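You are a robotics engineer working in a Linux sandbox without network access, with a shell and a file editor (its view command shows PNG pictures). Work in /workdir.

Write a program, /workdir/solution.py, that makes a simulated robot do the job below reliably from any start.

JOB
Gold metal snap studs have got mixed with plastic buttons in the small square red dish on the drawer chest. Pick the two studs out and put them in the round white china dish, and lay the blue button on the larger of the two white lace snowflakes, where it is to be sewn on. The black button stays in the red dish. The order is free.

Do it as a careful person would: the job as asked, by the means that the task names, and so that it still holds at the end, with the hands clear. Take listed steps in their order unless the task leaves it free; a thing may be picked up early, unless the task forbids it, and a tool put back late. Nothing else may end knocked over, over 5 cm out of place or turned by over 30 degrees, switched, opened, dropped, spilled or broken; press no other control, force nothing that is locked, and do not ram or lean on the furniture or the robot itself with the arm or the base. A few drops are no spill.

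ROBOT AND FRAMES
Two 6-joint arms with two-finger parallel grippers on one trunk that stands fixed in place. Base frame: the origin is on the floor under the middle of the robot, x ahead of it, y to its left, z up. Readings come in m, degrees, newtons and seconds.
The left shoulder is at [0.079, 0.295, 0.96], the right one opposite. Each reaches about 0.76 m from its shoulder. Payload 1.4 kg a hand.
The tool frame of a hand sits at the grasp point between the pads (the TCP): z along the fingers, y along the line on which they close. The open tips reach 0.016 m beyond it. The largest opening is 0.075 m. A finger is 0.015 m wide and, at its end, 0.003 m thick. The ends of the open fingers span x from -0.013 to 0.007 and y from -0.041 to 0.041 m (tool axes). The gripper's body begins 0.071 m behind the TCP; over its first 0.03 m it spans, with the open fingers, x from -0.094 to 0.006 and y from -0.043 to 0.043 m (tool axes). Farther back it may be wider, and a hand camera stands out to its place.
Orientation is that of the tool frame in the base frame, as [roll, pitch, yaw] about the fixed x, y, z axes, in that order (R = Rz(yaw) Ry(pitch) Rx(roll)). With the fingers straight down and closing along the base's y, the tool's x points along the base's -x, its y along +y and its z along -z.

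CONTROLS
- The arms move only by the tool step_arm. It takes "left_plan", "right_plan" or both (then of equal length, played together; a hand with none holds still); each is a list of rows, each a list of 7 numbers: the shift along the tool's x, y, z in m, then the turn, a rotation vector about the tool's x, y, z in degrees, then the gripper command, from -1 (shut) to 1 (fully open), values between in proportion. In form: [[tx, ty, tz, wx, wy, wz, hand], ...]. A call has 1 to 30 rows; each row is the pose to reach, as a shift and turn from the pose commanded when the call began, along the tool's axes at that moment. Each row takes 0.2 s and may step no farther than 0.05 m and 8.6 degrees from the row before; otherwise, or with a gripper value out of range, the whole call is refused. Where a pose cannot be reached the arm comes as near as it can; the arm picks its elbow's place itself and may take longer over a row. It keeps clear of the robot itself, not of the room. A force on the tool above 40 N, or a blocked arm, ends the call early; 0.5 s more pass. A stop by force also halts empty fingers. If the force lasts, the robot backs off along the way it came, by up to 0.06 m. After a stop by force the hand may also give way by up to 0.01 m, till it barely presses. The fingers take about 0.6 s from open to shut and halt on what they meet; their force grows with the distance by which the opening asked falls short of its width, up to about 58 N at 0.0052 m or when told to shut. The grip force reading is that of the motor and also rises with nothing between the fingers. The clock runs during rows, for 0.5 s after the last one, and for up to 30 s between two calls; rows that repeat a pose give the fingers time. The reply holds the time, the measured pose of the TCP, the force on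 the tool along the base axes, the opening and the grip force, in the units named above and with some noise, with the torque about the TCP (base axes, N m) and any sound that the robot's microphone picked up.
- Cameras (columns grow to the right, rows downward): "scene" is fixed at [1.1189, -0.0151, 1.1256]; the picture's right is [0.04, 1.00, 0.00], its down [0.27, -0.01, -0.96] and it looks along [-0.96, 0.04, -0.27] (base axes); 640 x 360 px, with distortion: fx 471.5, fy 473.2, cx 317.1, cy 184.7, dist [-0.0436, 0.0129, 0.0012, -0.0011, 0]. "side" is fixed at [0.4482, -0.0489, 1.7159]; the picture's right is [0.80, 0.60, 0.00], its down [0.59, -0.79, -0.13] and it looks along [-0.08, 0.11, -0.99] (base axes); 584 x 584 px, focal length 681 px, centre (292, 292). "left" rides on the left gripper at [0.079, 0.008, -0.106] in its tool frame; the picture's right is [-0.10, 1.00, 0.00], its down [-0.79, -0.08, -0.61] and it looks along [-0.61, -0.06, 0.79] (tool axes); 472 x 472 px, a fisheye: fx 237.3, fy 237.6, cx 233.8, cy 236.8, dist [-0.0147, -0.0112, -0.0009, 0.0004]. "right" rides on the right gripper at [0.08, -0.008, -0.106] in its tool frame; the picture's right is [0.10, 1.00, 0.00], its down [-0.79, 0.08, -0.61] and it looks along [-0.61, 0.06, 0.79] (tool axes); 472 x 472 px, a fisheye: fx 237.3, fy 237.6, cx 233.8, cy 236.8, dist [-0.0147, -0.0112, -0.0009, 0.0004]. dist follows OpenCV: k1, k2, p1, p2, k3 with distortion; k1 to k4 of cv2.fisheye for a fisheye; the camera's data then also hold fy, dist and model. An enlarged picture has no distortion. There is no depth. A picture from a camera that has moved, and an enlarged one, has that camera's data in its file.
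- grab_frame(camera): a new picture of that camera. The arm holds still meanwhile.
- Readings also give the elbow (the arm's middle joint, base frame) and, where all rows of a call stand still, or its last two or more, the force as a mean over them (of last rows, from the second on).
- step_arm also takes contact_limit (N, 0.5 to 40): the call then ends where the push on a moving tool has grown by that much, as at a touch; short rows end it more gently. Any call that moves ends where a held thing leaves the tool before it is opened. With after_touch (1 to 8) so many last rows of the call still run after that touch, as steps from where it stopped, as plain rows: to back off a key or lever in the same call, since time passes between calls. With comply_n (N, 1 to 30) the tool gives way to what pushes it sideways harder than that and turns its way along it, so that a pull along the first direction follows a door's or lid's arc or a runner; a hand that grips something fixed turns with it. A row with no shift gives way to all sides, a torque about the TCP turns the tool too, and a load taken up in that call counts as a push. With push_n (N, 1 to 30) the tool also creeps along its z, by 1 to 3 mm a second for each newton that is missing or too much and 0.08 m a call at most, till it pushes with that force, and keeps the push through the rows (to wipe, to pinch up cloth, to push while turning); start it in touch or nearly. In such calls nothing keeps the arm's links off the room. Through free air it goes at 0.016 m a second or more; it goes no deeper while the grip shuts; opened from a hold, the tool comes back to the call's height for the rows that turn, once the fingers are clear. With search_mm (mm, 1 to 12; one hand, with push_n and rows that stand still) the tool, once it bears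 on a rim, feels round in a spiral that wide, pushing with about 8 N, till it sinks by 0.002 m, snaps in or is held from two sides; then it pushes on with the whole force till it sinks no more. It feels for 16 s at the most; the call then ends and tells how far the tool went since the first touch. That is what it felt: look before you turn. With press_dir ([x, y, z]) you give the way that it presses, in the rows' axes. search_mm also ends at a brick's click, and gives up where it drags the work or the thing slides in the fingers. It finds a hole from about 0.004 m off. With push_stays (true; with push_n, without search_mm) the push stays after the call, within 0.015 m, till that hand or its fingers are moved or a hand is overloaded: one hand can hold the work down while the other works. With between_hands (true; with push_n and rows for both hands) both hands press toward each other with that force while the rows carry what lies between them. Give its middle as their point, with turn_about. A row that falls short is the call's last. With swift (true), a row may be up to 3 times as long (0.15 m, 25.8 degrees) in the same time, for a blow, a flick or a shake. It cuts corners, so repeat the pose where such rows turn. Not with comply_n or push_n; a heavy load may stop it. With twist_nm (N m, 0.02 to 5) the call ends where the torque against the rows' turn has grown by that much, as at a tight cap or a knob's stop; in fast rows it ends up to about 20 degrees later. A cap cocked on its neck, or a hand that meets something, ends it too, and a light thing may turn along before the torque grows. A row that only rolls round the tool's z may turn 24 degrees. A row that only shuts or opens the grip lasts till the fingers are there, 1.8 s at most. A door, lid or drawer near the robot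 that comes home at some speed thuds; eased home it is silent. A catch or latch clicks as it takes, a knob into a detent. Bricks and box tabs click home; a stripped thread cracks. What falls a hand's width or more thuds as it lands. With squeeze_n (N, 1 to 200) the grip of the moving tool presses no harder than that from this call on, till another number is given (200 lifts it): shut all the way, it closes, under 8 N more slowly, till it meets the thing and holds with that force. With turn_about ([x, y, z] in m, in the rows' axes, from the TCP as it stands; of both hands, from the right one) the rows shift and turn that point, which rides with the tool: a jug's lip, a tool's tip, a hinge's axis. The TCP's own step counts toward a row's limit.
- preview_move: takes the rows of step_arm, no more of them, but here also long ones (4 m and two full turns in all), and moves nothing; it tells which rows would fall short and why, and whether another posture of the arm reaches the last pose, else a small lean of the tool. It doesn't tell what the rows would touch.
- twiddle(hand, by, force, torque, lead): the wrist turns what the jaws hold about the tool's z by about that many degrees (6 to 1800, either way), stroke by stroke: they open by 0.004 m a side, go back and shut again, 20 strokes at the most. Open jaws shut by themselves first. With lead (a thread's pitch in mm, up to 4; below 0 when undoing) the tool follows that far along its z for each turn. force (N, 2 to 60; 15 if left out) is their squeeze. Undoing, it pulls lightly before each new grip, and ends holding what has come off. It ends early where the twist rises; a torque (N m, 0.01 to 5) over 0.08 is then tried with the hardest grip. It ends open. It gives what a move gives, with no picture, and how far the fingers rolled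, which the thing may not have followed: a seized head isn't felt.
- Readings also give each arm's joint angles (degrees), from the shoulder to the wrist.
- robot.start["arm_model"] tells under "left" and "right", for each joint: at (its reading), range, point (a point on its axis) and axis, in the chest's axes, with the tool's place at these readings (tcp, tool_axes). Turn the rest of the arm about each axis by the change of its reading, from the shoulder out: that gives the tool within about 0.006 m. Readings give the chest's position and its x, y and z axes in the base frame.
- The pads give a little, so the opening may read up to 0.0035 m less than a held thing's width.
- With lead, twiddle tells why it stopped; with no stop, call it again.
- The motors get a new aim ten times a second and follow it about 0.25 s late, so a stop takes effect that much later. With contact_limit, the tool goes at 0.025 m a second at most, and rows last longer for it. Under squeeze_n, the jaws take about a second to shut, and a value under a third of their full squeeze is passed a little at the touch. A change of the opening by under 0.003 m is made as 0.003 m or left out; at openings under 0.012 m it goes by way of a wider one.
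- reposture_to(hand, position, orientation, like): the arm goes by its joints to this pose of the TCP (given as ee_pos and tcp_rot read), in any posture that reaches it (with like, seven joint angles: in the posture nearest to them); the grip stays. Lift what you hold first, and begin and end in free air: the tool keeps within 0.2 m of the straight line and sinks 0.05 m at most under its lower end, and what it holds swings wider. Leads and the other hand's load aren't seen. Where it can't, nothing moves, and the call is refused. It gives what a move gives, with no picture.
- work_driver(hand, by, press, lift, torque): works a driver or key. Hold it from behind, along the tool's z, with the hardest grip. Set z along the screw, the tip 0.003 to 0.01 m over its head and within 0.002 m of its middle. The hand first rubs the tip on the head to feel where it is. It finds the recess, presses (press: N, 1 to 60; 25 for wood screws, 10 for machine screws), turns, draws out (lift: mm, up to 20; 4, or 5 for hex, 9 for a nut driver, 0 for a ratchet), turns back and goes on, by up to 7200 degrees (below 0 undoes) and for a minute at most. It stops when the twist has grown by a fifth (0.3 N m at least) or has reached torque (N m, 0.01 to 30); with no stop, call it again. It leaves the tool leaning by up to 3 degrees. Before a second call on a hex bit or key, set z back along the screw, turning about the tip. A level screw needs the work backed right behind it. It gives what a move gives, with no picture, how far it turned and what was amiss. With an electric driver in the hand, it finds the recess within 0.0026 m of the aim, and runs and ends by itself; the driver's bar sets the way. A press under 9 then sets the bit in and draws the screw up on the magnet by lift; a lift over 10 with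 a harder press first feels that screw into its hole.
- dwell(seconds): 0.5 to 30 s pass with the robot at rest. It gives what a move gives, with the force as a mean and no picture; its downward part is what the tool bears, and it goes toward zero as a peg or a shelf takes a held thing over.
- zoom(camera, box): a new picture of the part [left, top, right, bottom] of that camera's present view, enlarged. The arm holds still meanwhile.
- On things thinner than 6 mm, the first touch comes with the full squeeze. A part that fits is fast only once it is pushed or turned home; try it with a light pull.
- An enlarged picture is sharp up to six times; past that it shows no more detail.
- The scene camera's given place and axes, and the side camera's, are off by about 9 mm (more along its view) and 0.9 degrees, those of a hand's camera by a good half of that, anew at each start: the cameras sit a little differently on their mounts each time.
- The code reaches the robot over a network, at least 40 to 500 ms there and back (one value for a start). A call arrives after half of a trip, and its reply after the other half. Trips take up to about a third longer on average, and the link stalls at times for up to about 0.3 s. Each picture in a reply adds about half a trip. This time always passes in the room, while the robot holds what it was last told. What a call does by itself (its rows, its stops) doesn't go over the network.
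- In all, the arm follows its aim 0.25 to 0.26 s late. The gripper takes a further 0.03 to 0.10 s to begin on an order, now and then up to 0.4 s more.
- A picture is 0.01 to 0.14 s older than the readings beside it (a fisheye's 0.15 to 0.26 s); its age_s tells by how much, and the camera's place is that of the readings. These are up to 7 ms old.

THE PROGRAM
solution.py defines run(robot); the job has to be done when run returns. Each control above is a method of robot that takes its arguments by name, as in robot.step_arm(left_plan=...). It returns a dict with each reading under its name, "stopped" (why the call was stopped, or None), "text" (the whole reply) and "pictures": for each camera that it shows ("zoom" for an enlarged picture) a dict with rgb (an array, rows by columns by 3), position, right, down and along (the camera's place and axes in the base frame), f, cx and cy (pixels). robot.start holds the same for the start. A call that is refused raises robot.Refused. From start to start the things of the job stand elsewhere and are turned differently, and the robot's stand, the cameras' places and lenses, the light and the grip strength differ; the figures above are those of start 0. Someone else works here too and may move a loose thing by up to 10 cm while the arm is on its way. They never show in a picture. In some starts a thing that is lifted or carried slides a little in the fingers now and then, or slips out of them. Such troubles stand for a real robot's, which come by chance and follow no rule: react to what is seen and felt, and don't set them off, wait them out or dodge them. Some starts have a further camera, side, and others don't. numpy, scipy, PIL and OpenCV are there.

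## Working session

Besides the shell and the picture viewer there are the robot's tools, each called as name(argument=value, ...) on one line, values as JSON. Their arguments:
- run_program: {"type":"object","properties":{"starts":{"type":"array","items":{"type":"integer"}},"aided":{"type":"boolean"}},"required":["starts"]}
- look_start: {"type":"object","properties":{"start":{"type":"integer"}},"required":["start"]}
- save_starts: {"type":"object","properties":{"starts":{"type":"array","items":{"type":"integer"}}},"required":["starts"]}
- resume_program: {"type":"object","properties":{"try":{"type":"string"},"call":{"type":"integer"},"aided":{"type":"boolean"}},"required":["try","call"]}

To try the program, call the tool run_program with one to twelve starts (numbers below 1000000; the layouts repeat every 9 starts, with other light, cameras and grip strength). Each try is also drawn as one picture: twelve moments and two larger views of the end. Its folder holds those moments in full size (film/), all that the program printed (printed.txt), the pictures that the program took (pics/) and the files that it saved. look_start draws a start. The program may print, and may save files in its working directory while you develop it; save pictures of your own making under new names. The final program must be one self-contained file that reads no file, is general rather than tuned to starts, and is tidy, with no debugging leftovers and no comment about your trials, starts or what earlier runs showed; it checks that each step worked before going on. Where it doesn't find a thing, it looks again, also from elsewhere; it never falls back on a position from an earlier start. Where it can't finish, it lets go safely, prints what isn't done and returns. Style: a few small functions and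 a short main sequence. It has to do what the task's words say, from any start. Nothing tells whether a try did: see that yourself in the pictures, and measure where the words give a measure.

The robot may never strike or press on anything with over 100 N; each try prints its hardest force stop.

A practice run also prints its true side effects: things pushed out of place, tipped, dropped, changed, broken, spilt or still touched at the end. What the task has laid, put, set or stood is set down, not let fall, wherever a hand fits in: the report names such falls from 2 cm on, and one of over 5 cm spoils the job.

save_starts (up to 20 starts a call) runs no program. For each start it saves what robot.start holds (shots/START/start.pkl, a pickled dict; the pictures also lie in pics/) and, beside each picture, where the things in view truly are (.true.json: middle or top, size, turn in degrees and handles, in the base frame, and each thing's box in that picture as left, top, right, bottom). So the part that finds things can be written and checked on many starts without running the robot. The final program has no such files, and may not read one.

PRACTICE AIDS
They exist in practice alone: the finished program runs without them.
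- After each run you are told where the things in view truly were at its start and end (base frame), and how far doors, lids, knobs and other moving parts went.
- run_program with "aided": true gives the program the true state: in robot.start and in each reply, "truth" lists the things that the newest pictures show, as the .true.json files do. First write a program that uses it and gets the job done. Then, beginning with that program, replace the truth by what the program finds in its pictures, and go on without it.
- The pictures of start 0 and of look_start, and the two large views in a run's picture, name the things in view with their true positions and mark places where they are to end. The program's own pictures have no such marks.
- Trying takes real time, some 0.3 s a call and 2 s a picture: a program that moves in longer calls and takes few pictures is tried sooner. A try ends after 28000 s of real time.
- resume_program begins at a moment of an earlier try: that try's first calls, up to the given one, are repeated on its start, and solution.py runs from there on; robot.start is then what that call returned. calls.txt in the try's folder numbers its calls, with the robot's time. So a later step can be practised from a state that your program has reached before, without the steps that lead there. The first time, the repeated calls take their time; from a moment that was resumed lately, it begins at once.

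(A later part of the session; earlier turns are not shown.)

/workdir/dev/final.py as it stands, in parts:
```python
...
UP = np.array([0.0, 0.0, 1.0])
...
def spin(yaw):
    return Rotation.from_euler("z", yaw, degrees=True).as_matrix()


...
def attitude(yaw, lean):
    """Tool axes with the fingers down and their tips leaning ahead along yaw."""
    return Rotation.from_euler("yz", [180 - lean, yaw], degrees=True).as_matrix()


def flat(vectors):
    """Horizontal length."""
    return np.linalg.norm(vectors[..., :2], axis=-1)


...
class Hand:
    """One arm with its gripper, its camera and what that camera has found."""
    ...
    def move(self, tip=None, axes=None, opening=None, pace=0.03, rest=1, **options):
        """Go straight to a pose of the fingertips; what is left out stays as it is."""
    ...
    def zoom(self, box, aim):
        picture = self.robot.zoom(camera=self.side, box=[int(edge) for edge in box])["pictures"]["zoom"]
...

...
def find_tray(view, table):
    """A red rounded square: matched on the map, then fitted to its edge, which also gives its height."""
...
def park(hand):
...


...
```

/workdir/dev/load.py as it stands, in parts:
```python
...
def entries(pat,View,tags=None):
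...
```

View /workdir/dev/a.png

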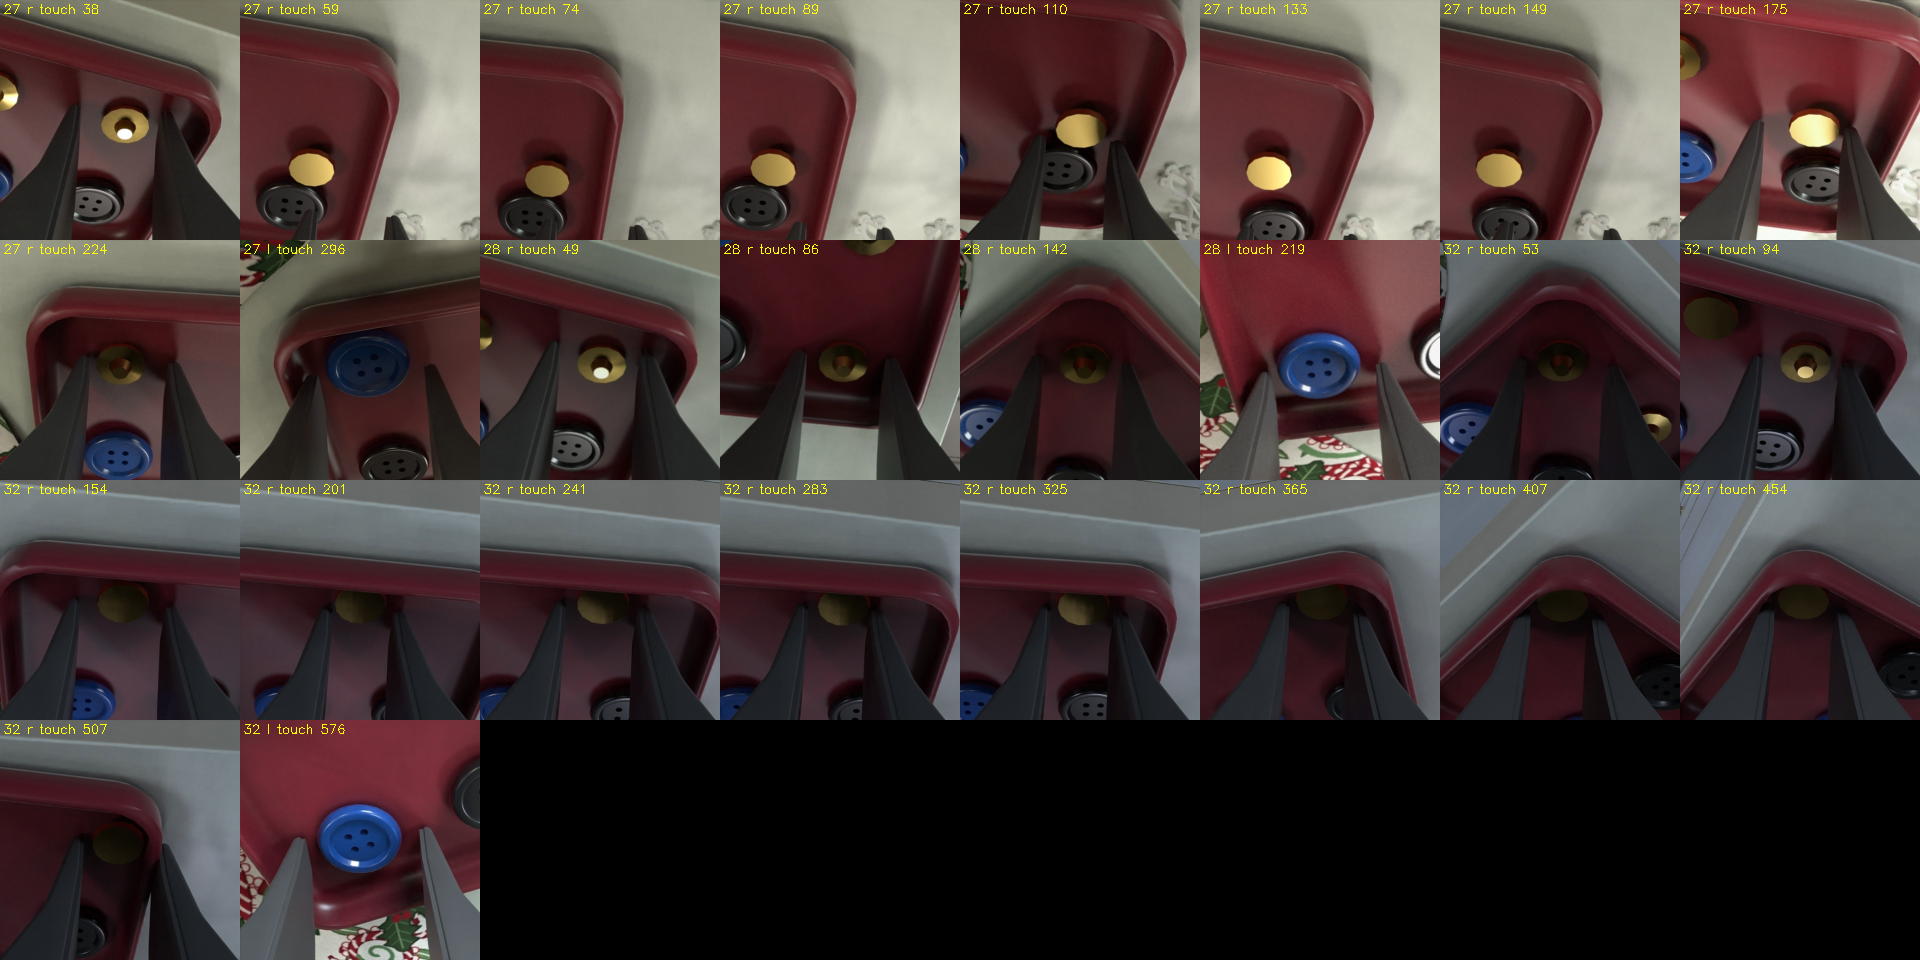

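```bash
cd /workdir && cat > dev/t8.py <<'E'
import sys,glob,pickle,re;sys.path.insert(0,'dev')
from final import *
from load import entries
np.set_printoptions(precision=1,suppress=True,linewidth=200)
Y={0:(.45,.06),1:(.45,.01),2:(.4,.01),3:(.45,.01),4:(.45,-.04),5:(.45,.01),6:(.45,.01),7:(.4,-.04),8:(.45,-.04)}
A=[];B=[]
for d in sorted(glob.glob('runs/00[78]_*')):
    seen=set();tz={}
    for l,v in entries(d,View):
        if l['tag']=='locate' and l['side'] not in tz:
            p,R=l['pose'];Z=spin(np.degrees(np.arctan2(*(p-l['pivot'])[1::-1])));E=Z@l['sag']@Z.T
            tz[l['side']]=(find_tray(v,l['table']).centre[2]-0.007,(R[:,2]-E.T@R[:,2])[2])
        if l['tag']!='touch' or l.get('rel') is None or l['side'] in seen: continue
        seen.add(l['side']);p,R=l['pose'];Z=spin(np.degrees(np.arctan2(*(p-l['pivot'])[1::-1])));E=Z@l['sag']@Z.T
        dz=R[:,2]-E.T@R[:,2];y=R[:,1];fw=np.cross(y,UP);X=p+(l['rel'][0]*fw+l['rel'][1]*y)/1000
        c=np.array(Y[int(l['run'])%9]);X2=X+0.17*dz
        T=min((c+o for o in([-.018,.018],[-.018,-.018],[.018,-.018])),key=lambda t:flat(t-X2[:2]))
        e=Z.T@np.r_[T-X[:2],0.7655-p[2]]*1000;A.append(Z.T@dz*1000);B.append(e)
        print(l['run'],l['side'][0],'lean %.1f roll %.1f'%(np.degrees(np.arcsin(fw@R[:,2])),np.degrees(y[2])),'err',e,'lever.17',A[-1]*0.17,'tray-touch %.1f'%((tz[l['side']][0]-p[2])*1000),'corr %.1f'%((tz[l['side']][0]+0.17*tz[l['side']][1]-p[2]-0.17*dz[2])*1000))
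A=np.array(A);B=np.array(B)
for k in range(3): print(np.polyfit(A[:,k],B[:,k],1)*[1000,1],np.std(B[:,k]),np.std(B[:,k]-0.17*A[:,k]))
E
python dev/t8.py
cat dev/final.py > solution.py; cat >> solution.py <<'E'

def run(robot):
    L,R=Hand(robot,'left'),Hand(robot,'right')
    park(L)
    R.move(np.array([0.40,-0.12,0.9]),attitude(90,0),0.012,rest=4)
    p=robot.start['pictures']['scene'];v=np.array([p['right'],p['down'],p['along']])@(R.tip+UP*0.02-p['position'])
    c=np.array([p['cx'],p['cy']])+p['f']*v[:2]/v[2]
    ims=[robot.zoom(camera='scene',box=[int(c[0]-h*16/9),int(c[1]-h),int(c[0]+h*16/9),int(c[1]+h)])['pictures']['zoom']['rgb'] for h in(60,28)]
    cv2.imwrite('finger.png',np.hstack(ims)[...,::-1]);print(v[2]/p['f']*56/ims[1].shape[0])
E
```

```text
22 r lean 8.4 roll -1.1 err [-3.9 -1.3  0.1] lever.17 [-3.  -0.9 -0.3] tray-touch -6.6 corr -7.6
22 l lean 18.1 roll 1.6 err [-0.9 -3.8 -0.5] lever.17 [ 3.4 -0.   0.8] tray-touch -5.0 corr -4.5
23 l lean 13.6 roll 1.2 err [-0.2 -5.7 -0.4] lever.17 [8.9 3.2 1.9] tray-touch -3.4 corr -2.7
24 r lean 7.6 roll -1.6 err [-9.4 -9.4 -3.4] lever.17 [-10.1   3.8  -1.7] tray-touch -2.8 corr -4.6
24 l lean 13.3 roll 1.2 err [-9.5  3.1 -2.1] lever.17 [0.1 1.4 0.2] tray-touch -3.1 corr -3.4
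25 r lean 8.2 roll -1.6 err [-9.7 -8.2 -2.7] lever.17 [-12.5  -0.1  -1.6] tray-touch -2.6 corr -5.7
25 l lean 8.8 roll 1.4 err [-5.8  5.  -0.5] lever.17 [-0.1  3.1  0.3] tray-touch -2.5 corr -2.9
23 r lean 7.6 roll -1.7 err [ -6.7 -13.   -2.6] lever.17 [-13.1  -3.1  -1.6] tray-touch -0.6 corr -4.6
23 l lean 12.8 roll 1.6 err [-1.9 -3.6 -0.4] lever.17 [8.6 3.5 1.7] tray-touch -3.8 corr -3.1
26 r lean 7.7 roll 0.1 err [-5.3 -7.8 -0.7] lever.17 [-9.7  3.8 -1.6] tray-touch -0.8 corr -2.8
26 l lean 18.4 roll -1.5 err [-15.   12.2  -6.8] lever.17 [-6.3 -8.3  0.1] tray-touch 1.4 corr -1.1
27 r lean 12.9 roll -1.5 err [-10.4  -8.4  -4.1] lever.17 [-12.1   1.6  -2.8] tray-touch -1.9 corr -3.3
27 l lean 10.7 roll 4.1 err [  5.5 -16.4  -1.4] lever.17 [-1.3 -3.  -0.4] tray-touch -3.8 corr -3.8
28 r lean 7.9 roll -1.4 err [-2.9 -6.9 -1.7] lever.17 [-5.8 -2.5 -0.5] tray-touch -4.6 corr -6.3
28 l lean 13.4 roll 1.3 err [-3.4 -6.3 -0.6] lever.17 [5.3 0.7 1. ] tray-touch -4.6 corr -3.9
29 r lean 7.9 roll 1.4 err [-2.  -9.2 -1. ] lever.17 [-10.2  -4.5  -1.8] tray-touch -3.8 corr -5.0
29 l lean 9.0 roll 0.8 err [-2.2  5.2 -0.1] lever.17 [-1.8 14.5  0.8] tray-touch -1.3 corr -3.5
30 r lean 7.7 roll 0.8 err [-3.5 -6.  -0.5] lever.17 [-4.9 -2.4 -0.8] tray-touch -5.5 corr -6.3
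30 l lean 12.5 roll 1.9 err [ 8.8 -6.3  0.5] lever.17 [14.   3.3  2.3] tray-touch -6.8 corr -5.1
31 r lean 8.0 roll -1.6 err [-4.7  0.3  0.9] lever.17 [-0.9  0.2 -0.1] tray-touch -6.2 corr -6.7
31 l lean 23.1 roll 1.8 err [-2.9 -3.  -1.1] lever.17 [4.1 1.6 1.7] tray-touch -3.3 corr -3.4
32 r lean 7.8 roll 0.2 err [ -9.6 -14.4  -2. ] lever.17 [-13.3  -1.6  -2.4] tray-touch 0.1 corr -2.8
32 l lean 7.6 roll 0.3 err [12.1 24.3 -1. ] lever.17 [7.3 3.8 0.8] tray-touch -2.8 corr -1.3
[89.4 -2.4] 6.066992535405149 5.7982114040602015
[81.5 -3.8] 8.784187742994268 8.826043151536496
[90.7 -1.3] 1.6705973808146146 1.630297602221652
```

run_program(starts=[0], aided=true)

```text
start 0: the program ran to its end; ended at 7 s after 4 calls; force stops 0; side effects: none; picture: runs/009_start0/film.png
truly, at the start (base frame, m): snap stud middle [0.432, 0.078, 0.767], turned -90.0 degrees; bead dish middle [0.447, -0.167, 0.78], turned -96.0 degrees; snap stud middle [0.432, 0.042, 0.767], turned -90.0 degrees; button middle [0.468, 0.042, 0.767], turned -90.0 degrees; large lace snowflake middle [0.47, 0.241, 0.763], turned -78.0 degrees; button middle [0.468, 0.078, 0.766], turned -90.0 degrees; stud dish middle [0.45, 0.06, 0.767], turned -90.0 degrees; small lace snowflake middle [0.516, 0.145, 0.763], turned -85.0 degrees; christmas stocking middle [0.55, -0.011, 0.762], its own corners [[0.562, 0.219, 0.763], [0.433, -0.162, 0.761], [0.731, 0.046, 0.763], [0.643, 0.174, 0.764]], 100% lying open; top chest drawer middle [0.568, 0.08, 0.684], slid to 0.0 (shut 0.0, open 0.344); tumbler ruler middle [0.733, 0.201, 0.859], turned -62.0 degrees; quilted placemat middle [0.68, 0.177, 0.761], its own corners [[0.472, 0.325, 0.762], [0.614, -0.054, 0.762], [0.899,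 0.032, 0.762], [0.744, 0.41, 0.762]], 100% lying open; lace bowl middle [0.68, -0.141, 0.778], turned -78.0 degrees; wrought easel middle [0.747, 0.204, 0.887], turned -62.0 degrees; lace house middle [0.574, -0.443, 0.813], turned -57.0 degrees
truly, at the end (base frame, m): snap stud middle [0.432, 0.078, 0.767], turned -90.0 degrees; bead dish middle [0.447, -0.167, 0.78], turned -96.0 degrees; snap stud middle [0.432, 0.042, 0.767], turned -90.0 degrees; button middle [0.468, 0.042, 0.767], turned -90.0 degrees; large lace snowflake middle [0.47, 0.241, 0.763], turned -78.0 degrees; stud dish middle [0.45, 0.06, 0.767], turned -90.0 degrees; christmas stocking middle [0.55, -0.011, 0.762], its own corners [[0.562, 0.219, 0.763], [0.433, -0.162, 0.761], [0.731, 0.046, 0.763], [0.643, 0.174, 0.764]], 100% lying open; button middle [0.468, 0.078, 0.766], turned -90.0 degrees; lace bowl middle [0.68, -0.141, 0.778], turned -78.0 degrees; small lace snowflake middle [0.516, 0.145, 0.763], turned -85.0 degrees; top chest drawer middle [0.568, 0.08, 0.684], slid to 0.0 (shut 0.0, open 0.344); lace house middle [0.574, -0.443, 0.813], turned -57.0 degrees; lace card middle [0.698, -0.414, 0.819], turned -90.0 degrees; second chest drawer middle [0.568, 0.08, 0.601], slid to 0.0 (shut 0.0, open 0.344); table runner middle [0.493, -0.505, 0.746], its own corners [[0.04, -0.328, 0.746], [0.04, -0.69, 0.746], [0.946, -0.69, 0.746], [0.946, -0.312, 0.746]], 100% lying open; quilted placemat middle [0.68, 0.177, 0.761], its own corners [[0.472, 0.325, 0.762], [0.614, -0.054, 0.762], [0.899, 0.032, 0.762], [0.744, 0.41, 0.762]], 100% lying open
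truly, parts that move: top chest drawer slides from 0 (shut) to 344 (open) mm: 0 at the start, 0 to 0 on the way, 0 at the end; second chest drawer slides from 0 (shut) to 344 (open) mm: 0 at the start, 0 to 0 on the way, 0 at the end
0.0002460778713686287
```

```bash
cd /workdir && cat dev/final.py
```

```text
"""Put the two gold studs in the white dish and lay the blue button on the large snowflake.

Each hand finds things with its own camera and steers by it, so the errors of the arm's
readings cancel out. The red dish is called the tray here, and the white dish the bowl.
Lengths are in metres, angles in degrees.
"""
from collections import namedtuple

import cv2
import numpy as np
from scipy.optimize import least_squares
from scipy.spatial.transform import Rotation

UP = np.array([0.0, 0.0, 1.0])
TIP = np.array([0.005, 0.0, 0.016])  # lowest corner of the leaning fingers, in tool axes
TIP_THICKNESS, MAX_GAP, SQUEEZE = 0.003, 0.075, 15
BITE = 0.003  # how far ahead of that corner the middle of a held thing lies
TRAY_HALF, TRAY_CORNER, TRAY_WALL = 0.040, 0.013, 0.003
BOWL_RADIUS, FLAKE_RADIUS = 0.059, 0.069

Spot = namedtuple("Spot", "score centre yaw", defaults=(0.0,))  # a score from 1 on is a sure find
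Item = namedtuple("Item", "name colour radius edge")  # edge: thickness at the rim
Place = namedtuple("Place", "name find radius floor rim")  # heights above the chest's top


class NotFound(Exception):
    """Something that the job needs is nowhere to be seen."""


# ---------------------------------------------------------------- geometry

def spin(yaw):
    return Rotation.from_euler("z", yaw, degrees=True).as_matrix()


def ahead(yaw):
    return spin(yaw)[:, 0]


def attitude(yaw, lean):
    """Tool axes with the fingers down and their tips leaning ahead along yaw."""
    return Rotation.from_euler("yz", [180 - lean, yaw], degrees=True).as_matrix()


def flat(vectors):
    """Horizontal length."""
    return np.linalg.norm(vectors[..., :2], axis=-1)


def at_height(point, z):
    return np.r_[point[:2], z]


def grid(half):
    """A level grid of points one millimetre apart, reaching half millimetres each way."""
    x, y = np.mgrid[-half:half + 1, -half:half + 1] * 0.001
    return np.dstack([x, y, 0 * x])


def beyond_tray(points, centre, yaw):
    """How far points lie outside the tray's outline; negative inside it."""
    over = abs(((points - centre) @ spin(yaw))[..., :2]) - (TRAY_HALF - TRAY_CORNER)
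    return flat(np.maximum(over, 0)) + np.minimum(over.max(-1), 0) - TRAY_CORNER


class View:
    """An undistorted picture, the pose of the camera that took it and the point it was aimed at."""

    def __init__(self, picture, place, axes, aim):
        self.rgb, self.f, self.c = picture["rgb"], picture["f"], np.array([picture["cx"], picture["cy"]])
        self.place, self.axes, self.aim = place, axes, aim

    def rays(self, pixels):
        return np.c_[(pixels - self.c) / self.f, np.ones(len(pixels))] @ self.axes.T

    def ground(self, pixels, z):
        rays = self.rays(pixels)
        return self.place + rays * (z - self.place[2]) / np.minimum(rays[:, 2:], -0.01)

    def from_above(self, z):
        """The picture redrawn as a map of the plane at height z, and each map pixel's place."""
        points = at_height(self.aim, z) + grid(200)
        local = (points - self.place) @ self.axes
        pixels = self.c + self.f * local[..., :2] / np.maximum(local[..., 2:], 1e-3)
        return cv2.remap(self.rgb, pixels.astype("f4"), None, cv2.INTER_CUBIC), points


# ---------------------------------------------------------------- the arms

class Hand:
    """One arm with its gripper, its camera and what that camera has found."""

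    def __init__(self, robot, side):
        self.robot, self.side, self.reply = robot, side, robot.start
        self.model, self.lens = robot.start["arm_model"][side], robot.start["pictures"][side]
        self.chest = np.array(robot.start["chest position"])
        self.pivot = self.chest + self.model["point"][0]
        tcp, axes = self.reading()
        self.eye = axes.T @ (self.lens["position"] - tcp) - TIP
        self.eye_axes = axes.T @ np.array([self.lens[k] for k in ("right", "down", "along")]).T
        self.sag, self.opening, self.took_at = np.eye(3), MAX_GAP, None
        self.table, self.known = self.chest[2] - 0.2, {}  # calibrate() measures the table's height

    def read(self, name):
        return np.array(self.reply[f"{self.side}_{name}"])

    def reading(self):
        return self.read("ee_pos"), Rotation.from_euler("xyz", self.read("tcp_rot"), degrees=True).as_matrix()

    def bearing(self, point):
        return np.degrees(np.arctan2(point[1] - self.pivot[1], point[0] - self.pivot[0]))

    def error(self, point):
        """The turn from the read to the true tool axes; it swings round with the shoulder."""
        swing = spin(self.bearing(point))
        return swing @ self.sag @ swing.T

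    @property
    def tip(self):
        tcp, axes = self.reading()
        return tcp + axes @ TIP

    @property
    def axes(self):
        return self.error(self.tip) @ self.reading()[1]

    @property
    def gap(self):
        return float(self.read("finger_gap"))

    @property
    def holds(self):
        return self.opening == 0 and self.gap > 0.002

    def in_tray(self, point):
        return beyond_tray(point, *self.known[TRAY][1:]) < 0

    def move(self, tip=None, axes=None, opening=None, pace=0.03, rest=1, **options):
        """Go straight to a pose of the fingertips; what is left out stays as it is."""
        tcp, now = self.reading()
        tip = self.tip if tip is None else tip
        then = now if axes is None else self.error(tip).T @ axes
        self.opening = self.opening if opening is None else opening
        shift = now.T @ (tip - then @ TIP - tcp)
        turn = Rotation.from_matrix(now.T @ then).as_rotvec(degrees=True)
        count = min(30 - rest, 1 + int(max(np.linalg.norm(shift) / pace, np.linalg.norm(turn) / 7)))
        rows = [np.r_[np.r_[shift, turn] * min(1, row / count), 2 * self.opening / MAX_GAP - 1].tolist()
                for row in range(1, count + rest + 1)]
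        self.reply = self.robot.step_arm(**{f"{self.side}_plan": rows}, **options)

    def chain(self, angles):
        """Fingertip, tool axes and Jacobian at these joint angles."""
        turn, shift, axes, points = np.eye(3), self.chest, [], []
        for axis, point, angle in zip(self.model["axis"], self.model["point"], angles - self.model["at"]):
            axes.append(turn @ axis)
            points.append(turn @ point + shift)
            turn = turn @ Rotation.from_rotvec(np.multiply(axis, angle), degrees=True).as_matrix()
            shift = points[-1] - turn @ point
        tool = turn @ np.transpose(self.model["tool_axes"])
        tip = turn @ self.model["tcp"] + shift + tool @ TIP
        return tip, tool, np.c_[np.cross(axes, tip - points), axes].T

    def reaches(self, tip, axes):
        angles, axes = self.read("joint angles"), self.error(tip).T @ axes
        low, high = np.transpose(self.model["range"])
        margin = np.array([3, 3, 0, 15, 3, 3, 3])
        for _ in range(12):
            there, tool, jacobian = self.chain(angles)
            miss = np.r_[tip - there, Rotation.from_matrix(axes @ tool.T).as_rotvec()]
            if np.linalg.norm(miss) < 1e-3:
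                return True
            step = np.clip(np.degrees(np.linalg.pinv(jacobian) @ miss), -25, 25)
            angles = np.clip(angles + step, low + margin, high - margin)
        return False

    def nudge(self, shift, **options):
        """Shift the fingertips with three joints only, so that the others' friction stays out of it."""
        jacobian = self.chain(self.read("joint angles"))[2][:, [0, 1, 4]]
        turn = Rotation.from_rotvec(jacobian[3:] @ np.linalg.solve(jacobian[:3], shift)).as_matrix()
        self.move(self.tip + shift, self.error(self.tip + shift) @ turn @ self.reading()[1], **options)

    def zoom(self, box, aim):
        picture = self.robot.zoom(camera=self.side, box=[int(edge) for edge in box])["pictures"]["zoom"]
        return View(picture, self.tip + self.axes @ self.eye, self.axes @ self.eye_axes, aim)

    def look(self, point, around):
        """An enlarged picture of what lies that far around a point."""
        ray = self.eye_axes.T @ (self.axes.T @ (point - self.tip) - self.eye)
        offset = self.lens["f"] * np.arctan2(flat(ray), ray[2]) * ray[:2] / max(flat(ray), 1e-9)
        half = np.clip(self.lens["f"] * around / np.linalg.norm(ray), 40, 120)
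        middle = np.clip(offset + [self.lens["cx"], self.lens["cy"]], half, len(self.lens["rgb"]) - half)
        return self.zoom([*(middle - half), *(middle + half)], point)


# ---------------------------------------------------------------- finding things in a picture

def blur(image, sigma):
    return cv2.GaussianBlur(image.astype("f4"), (0, 0), sigma)


def chroma(rgb):
    smooth = blur(rgb, 1)
    return np.moveaxis(smooth / (smooth.sum(2, keepdims=True) + 15), 2, 0)


def red(rgb):
    r, g, b = chroma(rgb)
    return (r - g > 0.13) & (b - g > -0.03)


def gold(rgb):
    """Not a plain mask: the bright yellow of metal counts for more than the dull one of cloth."""
    r, g, b = chroma(rgb)
    glint = (rgb[..., :2].min(2) > 225) & (g - b > 0.02)
    mask = ((g - b > 0.09) & (r > 1.03 * g)) | (glint & (glint.mean() < 0.025))
    shine = (blur(rgb[..., 0], 1) - blur(rgb[..., 2], 1)) / np.percentile(rgb[rgb > 0], 90)
    return mask * np.clip(shine / 0.4, 0.55, 1)


def blue(rgb):
    r, g, b = chroma(rgb)
    return (b - r > 0.08) & (b - g > 0.06)


def colourless(rgb):
    return np.ptp(chroma(rgb), axis=0) < 0.07


def white(rgb):
    light = blur(rgb.min(2), 1)
    return colourless(rgb) & (light > 0.5 * np.percentile(light[light > 0], 90))


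def mean_over(image, weights):
    kernel = (weights / abs(weights).sum()).astype("f4")
    return cv2.filter2D(image.astype("f4"), -1, kernel, borderType=cv2.BORDER_CONSTANT)


def peak(scores, points, yaw=0.0):
    index = np.unravel_index(scores.argmax(), scores.shape)
    return Spot(float(scores[index]), points[index], yaw)


def best(spots):
    return max(spots, key=lambda spot: spot.score, default=None)


def outlines(mask):
    """The outer edges of a mask's patches."""
    contours = cv2.findContours(mask.astype("u1"), cv2.RETR_LIST, cv2.CHAIN_APPROX_NONE)[0]
    return [c[:, 0] for c in contours if len(c) >= 20 and cv2.contourArea(c, True) < 0]


def find_tray(view, table):
    """A red rounded square: matched on the map, then fitted to its edge, which also gives its height."""
    matches = []
    for z in table + TRAY.rim + np.array([-0.012, 0, 0.012]):
        image, points = view.from_above(z)
        mask = red(image)
        for yaw in range(0, 90, 10):
            out = beyond_tray(grid(70), 0, yaw)
            contrast = mean_over(mask, abs(out + 0.006) < 0.004) - mean_over(mask, abs(out - 0.006) < 0.004)
            matches.append(peak(contrast, points, yaw))
    rough = best(matches)
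    if rough.score < 0.5:
        return rough
    edge = np.vstack(outlines(red(view.rgb)))
    edge = edge[abs(beyond_tray(view.ground(edge, rough.centre[2]), *rough[1:])) < 0.006]

    def misfit(pose):  # the outline is the rim on the far side and the wall's foot on the near side
        sections = [beyond_tray(view.ground(edge, pose[2] - down), pose[:3], pose[3]) for down in (0.001, 0.008)]
        return np.min(sections, 0) / 0.0007

    guess, play = np.r_[rough.centre, rough.yaw], np.array([0.025, 0.025, 0.025, 20])
    fit = least_squares(misfit, guess, loss="cauchy", x_scale=play, bounds=(guess - play, guess + play))
    spokes = view.ground(edge[abs(fit.fun) < 2], fit.x[2]) - fit.x[:3]
    covered = len(set(np.degrees(np.arctan2(spokes[:, 1], spokes[:, 0])) // 3)) / 120
    return Spot(rough.score * covered / 0.5, fit.x[:3], fit.x[3])


def find_bowl(view, table):
    """A round edge of the bowl's size with plain white inside it."""
    image, points = view.from_above(table + BOWL.rim)
    dx, dy = np.gradient(np.log(blur(image.min(2), 1) + 10))
    edges = (dx + 1j * dy) ** 2 / (dx ** 2 + dy ** 2 + 1e-4)
    around = grid(70)
    radial = np.exp(2j * np.arctan2(around[..., 1], around[..., 0]))
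    rings = [radial * (abs(flat(around) - BOWL_RADIUS - more) < 0.002) for more in (-0.003, 0, 0.003)]
    roundness = np.max([mean_over(edges.real, ring.real) + mean_over(edges.imag, ring.imag) for ring in rings], 0)
    whiteness = mean_over(white(image), abs(flat(around) - 0.04) < 0.012)
    return peak(roundness * whiteness ** 2 / 0.7, points)


def find_flake(view, table):
    """White lace that looks the same after a quarter turn, out to the large snowflake's radius."""
    image, points = view.from_above(table + 0.003)
    light = np.log(image.min(2) + 15.0)
    lace = np.pad(blur(np.tanh((blur(light, 0.7) - blur(light, 3)) / 0.08), 0.7), 70)
    size, alike = len(image), 0
    offsets = [(u, v) for u in range(1, 70, 2) for v in range(1, 70, 2)
               if 0.36 < np.hypot(u, v) * 0.001 / FLAKE_RADIUS < 0.9]
    for u, v in offsets:
        a, b, c, d = (lace[70 + i:70 + i + size, 70 + j:70 + j + size] for i, j in ((u, v), (-v, u), (-u, -v), (v, -u)))
        alike += (a + c) * (b + d) / len(offsets)
    return peak(alike * mean_over(white(image), flat(grid(40)) < 0.04) / 0.4, points)


def find_items(view, item, z):
    """Patches of an item's colour and size that stand out from their surroundings, the clearest first."""
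    image, points = view.from_above(z)
    mask, out = item.colour(image), flat(grid(25)) / item.radius
    scores, spots = (mean_over(mask, out < 1) - mean_over(mask, abs(out - 1.7) < 0.4)) / 0.65, []
    while scores.max() > 0.3:
        spots.append(peak(scores, points))
        scores[flat(points - spots[-1].centre) < 1.6 * item.radius] = 0
    return spots


def measure_item(view, item, guess):
    """An item's centre in a close view, or None. Where its outline is round, its size gives its height."""
    pixel = np.linalg.norm(guess - view.place) / view.f
    brush = cv2.getStructuringElement(cv2.MORPH_ELLIPSE, (int(0.001 / pixel) | 1,) * 2)
    patches = []
    for edge in outlines(cv2.morphologyEx((item.colour(view.rgb) > 0).astype("u1"), cv2.MORPH_OPEN, brush)):
        middle, radius = cv2.minEnclosingCircle((1000 * view.ground(edge, guess[2])[:, :2]).astype("f4"))
        middle, size = at_height(np.divide(middle, 1000), guess[2]), radius / 1000 / item.radius
        if 0.65 < size < 1.6 and flat(middle - guess) < 0.018:
            patches.append((edge, middle))
    if not patches:
        return None
    edge, middle = max(patches, key=lambda patch: cv2.contourArea(patch[0]))
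    rays = view.rays(edge)

    def misfit(centre):
        spokes = (view.ground(edge, centre[2]) - centre)[:, :2]
        side = item.edge / 2 * abs((spokes * rays[:, :2]).sum(1) / rays[:, 2]) / flat(spokes)
        return (flat(spokes) - item.radius - side + 0.45 * pixel) / 0.00015

    fit = least_squares(misfit, middle, loss="cauchy", x_scale=0.001, bounds=(middle - 0.025, middle + 0.025))
    return fit.x if (abs(fit.fun) < 2).mean() > 0.6 and abs(fit.x - middle).max() < 0.02 else middle


def count_on(hand, view, item, place):
    spots = find_items(view, item, hand.table + place.floor)
    return sum(flat(spot.centre - hand.known[place].centre) < place.radius for spot in spots)


STUD = Item("stud", gold, 0.0065, 0.0)
BLUE = Item("blue button", blue, 0.0107, 0.002)
BLACK = Item("black button", colourless, 0.0107, 0.002)
TRAY = Place("red dish", find_tray, 0.04, 0.006, 0.013)
BOWL = Place("white dish", find_bowl, 0.045, 0.009, 0.04)
FLAKE = Place("large snowflake", find_flake, 0.03, 0.007, 0.003)


# ---------------------------------------------------------------- calibration

def find_eye(hand, views):
    """The camera's place on the gripper, from the fingertips: they stay dark while the background changes."""
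    light = blur(np.max([view.rgb.max(2) for view in views], 0), 0.8)
    shade = np.median([light[-30:, :30], light[-30:, -30:]])
    dark = (light < shade + 0.4 * (np.median(light) - shade)).astype("u1")
    labels = cv2.connectedComponents(cv2.morphologyEx(dark, cv2.MORPH_OPEN, np.ones((3, 3))))[1]
    tips = []
    for corner in (labels[-30:, :30], labels[-30:, -30:]):
        rows, columns = np.nonzero(labels == np.bincount(corner[corner > 0], minlength=1).argmax())
        tips.append([columns[rows < rows.min() + views[-1].f / 75].mean(), rows.min()])
    rays = views[-1].rays(np.array(tips)) @ hand.axes
    rays /= rays[:, 2:]
    eye = -rays.mean(0) * (hand.gap + TIP_THICKNESS) / max(np.linalg.norm(rays[0] - rays[1]), 0.01)
    return eye if np.linalg.norm(eye - hand.eye) < 0.02 else hand.eye


def shared_points(views, z):
    """For pairs of views, where on the plane z each of them sees the same features of the table."""
    sift, features, pairs = cv2.SIFT_create(contrastThreshold=0.02), [], []
    for i, view in enumerate(views):
        image, points = view.from_above(z)
        keys, codes = sift.detectAndCompute(image, cv2.erode(image.max(2), np.ones((15, 15))))
        if len(keys) < 15:
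            continue
        places = points[0, 0] + [[key.pt[1] * 0.001, key.pt[0] * 0.001, 0] for key in keys]
        for j, other_places, other_codes in features:
            matches = [a for a, b in cv2.BFMatcher().knnMatch(codes, other_codes, k=2) if a.distance < 0.7 * b.distance]
            if len(matches) >= 20:
                here, there = places[[m.queryIdx for m in matches]], other_places[[m.trainIdx for m in matches]]
                level = cv2.findHomography(here[:, :2], there[:, :2], cv2.RANSAC, 0.002)[1].ravel() > 0
                pairs.append((i, here[level], j, there[level]))
        features.append((i, places, codes))
    return pairs


def calibrate(hand):
    """Sweep once to measure the camera's mount, the hand's tilt and the table's height; returns the views."""
    views, fingers, tips, axes = zip(*[(view, hand.zoom([134, 110, 334, 310], hand.tip), hand.tip, hand.axes)
                                       for view in sweep(hand, 0.43, (8, 20, 32, 44))])
    hand.eye = find_eye(hand, fingers)
    for view, tip, tool in zip(views, tips, axes):
        view.place = tip + tool @ hand.eye
    pairs = shared_points(views, hand.table)

    def seen_at(i, points, x):  # x: table height, common tilt, and a little play for each view
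        tilt = Rotation.from_rotvec(spin(hand.bearing(tips[i])) @ (x[1:4] + x[4 + 3 * i:7 + 3 * i])).as_matrix()
        place, rays = tips[i] + tilt @ (views[i].place - tips[i]), (points - views[i].place) @ tilt.T
        return (place + rays * (x[0] - place[2]) / rays[:, 2:])[:, :2].ravel() / (views[0].place[2] - x[0])

    def misfit(x):
        return np.concatenate([seen_at(i, a, x) - seen_at(j, b, x) for i, a, j, b in pairs] + [x[4:]]) / 0.002

    x = least_squares(misfit, np.r_[hand.table, np.zeros(3 + 3 * len(views))], loss="soft_l1", x_scale=0.01).x
    hand.table, hand.sag = x[0], Rotation.from_rotvec(x[1:4]).as_matrix()
    for view, tip in zip(views, tips):
        view.place, view.axes = tip + hand.error(tip) @ (view.place - tip), hand.error(tip) @ view.axes
    return views


# ---------------------------------------------------------------- looking about

def sweep(hand, reach, turns):
    """Swing the hand inward over the chest and take a wide view at each stop."""
    for yaw in -np.sign(hand.pivot[1]) * np.array(turns):
        hand.move(at_height(hand.pivot, hand.table + 0.15) + reach * ahead(yaw), attitude(yaw, 15), MAX_GAP, rest=2)
        yield hand.zoom([126, 40, 346, 260], hand.tip)


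def hover(hand, point, turn=0):
    """Look down on a point from close by, with the hand turned aside by so many degrees."""
    yaw = hand.bearing(point) + turn
    hand.move(at_height(point, hand.table + 0.1) - 0.02 * ahead(yaw), attitude(yaw, 20), MAX_GAP, rest=2)
    return hand.look(point, 0.085)


def locate(hand, place, turn=0):
    """See a place from close by, searching the top anew if it isn't where it was last seen."""
    for reach in (None, 0.47, 0.38):
        if reach:
            hand.known[place] = best(place.find(view, hand.table) for view in sweep(hand, reach, range(-4, 57, 12)))
        for aside in (turn, turn - 25):
            view = hover(hand, hand.known[place].centre, aside)
            spot = place.find(view, hand.table)
            if spot.score >= 1:
                centred = flat(spot.centre - hand.known[place].centre) < 0.03
                hand.known[place] = spot
                if centred:
                    return view
    raise NotFound(place.name)


def find_loose(hand, item, goal, turn, lost, ruled_out):
    """An item that isn't at its goal yet, and a view of it: in the tray, where one was lost, or round about."""
    def loose(view):
        return [spot for spot in find_items(view, item, hand.table + TRAY.floor)
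                if flat(spot.centre - hand.known[goal].centre) > goal.radius
                and all(flat(spot.centre - point) > 0.012 for point in ruled_out)]

    view = locate(hand, TRAY, turn)
    for spot in loose(view):
        if hand.in_tray(spot.centre):
            return spot, view
    start, spots = hand.known[TRAY].centre, []
    way = np.linspace(start, hand.known[goal].centre, 4)[1:]
    for point in (*lost[::-1], *way, *(start + 0.08 * ahead(yaw) for yaw in (-50, 0, 50, 110))):
        spots += [spot for spot in loose(hover(hand, point, turn)) if flat(spot.centre - point) < 0.1]
        if spots and best(spots).score >= 1:
            break
    if not spots:
        return None, None
    spot = max(spots, key=lambda s: s.score - 4 * flat(s.centre - np.array(lost or [start])).min())
    return spot, hover(hand, spot.centre, turn)


# ---------------------------------------------------------------- picking and placing

def finger_room(hand, item, centre, yaw, side, others):
    """The play that one finger has between the item and the tray's wall or the other items."""
    gaps = np.arange(-0.003, 0.0051, 0.0005)
    back = [[[along, side * (item.radius + gap + thick), 0]
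             for along, thick in ((-0.006, 0.0045), (0.002, 0.004), (0.010, 0.0035))] for gap in gaps]
    points = centre + back @ spin(yaw).T
    room = beyond_tray(points, *hand.known[TRAY][1:])
    if hand.in_tray(centre):
        room = -room - TRAY_WALL
    for other, radius in others:
        room = np.minimum(room, flat(points - other) - radius)
    return np.minimum(room.min(1), gaps).max()


def bowl_room(hand, centre, yaw, lean):
    """How far the fingers and the camera's line of sight stay from the bowl's rim."""
    if BOWL not in hand.known:
        return np.inf
    fingers, sight = BOWL.rim * np.tan(np.radians([lean, lean + 32]))
    points = [[along - fingers, across, 0] for along in (-0.005, 0.012, 0.03) for across in (-0.016, 0.016)]
    points = centre + (points + [[-sight, 0, 0]]) @ spin(yaw).T
    return flat(points - hand.known[BOWL].centre).min() - BOWL_RADIUS - 0.003


def plan_grasp(hand, item, centre, view, turn):
    """Tool axes, the fingertips' offset from the item, and the opening that leave the most room."""
    others = [(spot.centre, kind.radius) for kind in (STUD, BLUE, BLACK) for spot in find_items(view, kind, centre[2])
              if spot.score > 0.6 and flat(spot.centre - centre) > 1.5 * item.radius]
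    options = []
    for aside in range(-110, 111, 5):
        yaw = hand.bearing(centre) + aside
        rooms = [finger_room(hand, item, centre, yaw, side, others) for side in (1, -1)]
        for lean in (10, 15, 20, 25, 30):
            room = min(*rooms, bowl_room(hand, centre, yaw, lean), 0.0035)
            if room > -0.006:
                options.append((1000 * room - 0.05 * lean - 0.005 * abs(aside - turn), yaw, lean, rooms))
    for _, yaw, lean, rooms in sorted(options, reverse=True):
        if hand.reaches(centre + 0.045 * UP, attitude(yaw, lean)):
            left, right = np.clip(rooms, 0.0015, 0.0045)
            return attitude(yaw, lean), spin(yaw) @ [-BITE, (left - right) / 2, -item.edge], 2 * item.radius + left + right
    return None


def lower(hand, aim, lowest, care):
    """Sink in steps toward the point that aim() gives, till something bears or the tips are down to lowest.

    Contact shows as ordered travel that the arm doesn't make. False if aim() loses its point.
    """
    slack = pauses = 0
    for _ in range(40):
        target = aim()
        if target is None:
            return False
        before = hand.tip
        height = before[2] - target[2]
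        drop = np.clip(height - 0.012, 0.003, 0.012)
        if flat(target - before) > care and 0.008 < height < 0.014 and pauses < 4:
            drop, pauses = 0, pauses + 1
        hand.nudge(at_height(target - before, -drop))
        sunk = before[2] - hand.tip[2]
        slack = 0 if sunk > 0.6 * drop > 0 else slack + drop - sunk
        if hand.tip[2] < lowest or slack > (0.0025 if height - sunk < 0.001 else 0.0055 if height < 0.012 else 0.025):
            break
    return True


def rise(hand, height):
    """Lift the fingertips straight up; the first step leans outward against the arm's inward drag."""
    for outward in (0.15, 0, 0, 0):
        left = hand.table + height - hand.tip[2]
        if left > 0.003:
            hand.nudge(left * (UP + outward * ahead(hand.bearing(hand.tip))), pace=0.01)


def pick(hand, item, centre, grasp):
    """Steer the fingers down round an item by sight, shut them and lift. False if the item isn't there."""
    axes, offset, opening = grasp
    track = [centre]

    def aim():
        now = measure_item(hand.look(track[-1], 0.03), item, track[-1])
        if now is not None:
            track.append(now)
        return track[-1] + offset if now is not None or hand.tip[2] < track[-1][2] + 0.012 else None

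    hand.move(hand.tip + at_height(centre - hand.tip, 0), axes, opening, squeeze_n=200)
    hand.move(centre + offset + 0.04 * UP, axes, rest=2)
    there = lower(hand, aim, hand.table - 0.01, care=0.001)
    if there:
        hand.move(opening=0, rest=4, squeeze_n=SQUEEZE)
        hand.took_at = hand.tip, hand.axes
        if not abs(hand.gap - 2 * item.radius + 0.001) < 0.003:
            hand.move(opening=opening, rest=2)
        elif hand.in_tray(centre):
            hand.table = hand.tip[2] - TRAY.floor
    rise(hand, TRAY.rim + 0.015)
    return there


def carry(hand, item, goal, offset):
    """Bring the held item over its goal, following that if it was moved. Returns where the tips are to go down."""
    seen = False
    for _ in range(10):
        hanging = max(0, 2 * item.radius - 0.002 - hand.gap)  # an item that has swivelled hangs lower
        height = max(goal.rim, TRAY.rim) + 0.013 + hanging
        rise(hand, height)
        spot = hand.known[goal]
        yaw = hand.bearing(spot.centre)
        target = at_height(spot.centre, hand.table + goal.floor) + (offset - BITE) * ahead(yaw)
        if not hand.holds or flat(target - hand.tip) < 0.01:
            return target if hand.holds and seen else None
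        part = 1 / np.ceil(flat(target - hand.tip) / 0.08)
        turn = Rotation.from_matrix(attitude(yaw, 15) @ hand.axes.T).as_rotvec()
        hand.move(at_height(hand.tip + part * (target - hand.tip), hand.table + height),
                  Rotation.from_rotvec(part * turn).as_matrix() @ hand.axes, pace=0.02)
        now = goal.find(hand.look(spot.centre, 0.12), hand.table)
        seen = flat(now.centre - spot.centre) < (0.13 if now.score >= 1 else 0.015 if part == 1 else 0)
        if seen:
            hand.known[goal] = now
    return None


def set_down(hand, item, target):
    lower(hand, lambda: target if hand.holds else None, target[2] + 0.001, care=0.004)
    hand.move(opening=2 * item.radius + 0.007, rest=2)


def put_back(hand, item):
    tip, axes = hand.took_at
    hand.move(at_height(tip, hand.tip[2]), axes, pace=0.02)
    set_down(hand, item, tip)


def deliver(hand, item, count, goal):
    """Move items to their goal till that many are seen lying there."""
    views = calibrate(hand)
    hand.known = {place: best(place.find(view, hand.table) for view in views) for place in (TRAY, goal)}
    locate(hand, TRAY)
    hand.table = hand.known[TRAY].centre[2] - TRAY.rim
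    lost, ruled_out = [], []
    for turn in (0,) * count + (0, 30, -30) * 3 + (None,):
        done = count_on(hand, locate(hand, goal, turn or 0), item, goal)
        if done >= count or turn is None:
            return done >= count
        spot, view = find_loose(hand, item, goal, turn, lost, ruled_out)
        grasp = spot and plan_grasp(hand, item, spot.centre, view, turn)
        if spot and not (grasp and pick(hand, item, spot.centre, grasp)) and not hand.in_tray(spot.centre):
            ruled_out.append(spot.centre)
        if hand.opening == 0:
            target = carry(hand, item, goal, 0.021 * ((count - 1) / 2 - done))
            if not hand.holds:
                lost.append(hand.tip)
            elif target is None:
                put_back(hand, item)
            else:
                set_down(hand, item, target)
        rise(hand, BOWL.rim + 0.02)


def park(hand):
    hand.move(hand.pivot + [0.24, 0, 0.05], attitude(0, 0), MAX_GAP)


def run(robot):
    left, right = Hand(robot, "left"), Hand(robot, "right")
    park(left)
    for hand, item, count, goal in ((right, STUD, 2, BOWL), (left, BLUE, 1, FLAKE)):
        try:
            if not deliver(hand, item, count, goal):
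                print(f"Not done: a {item.name} is missing from the {goal.name}.")
            if hand is left and not count_on(hand, locate(hand, TRAY), BLACK, TRAY):
                print("Not done: the black button is not to be seen in the red dish.")
        except NotFound as missing:
            print(f"Not done: moving the {item.name}, as the {missing} is not to be found.")
        park(hand)
```

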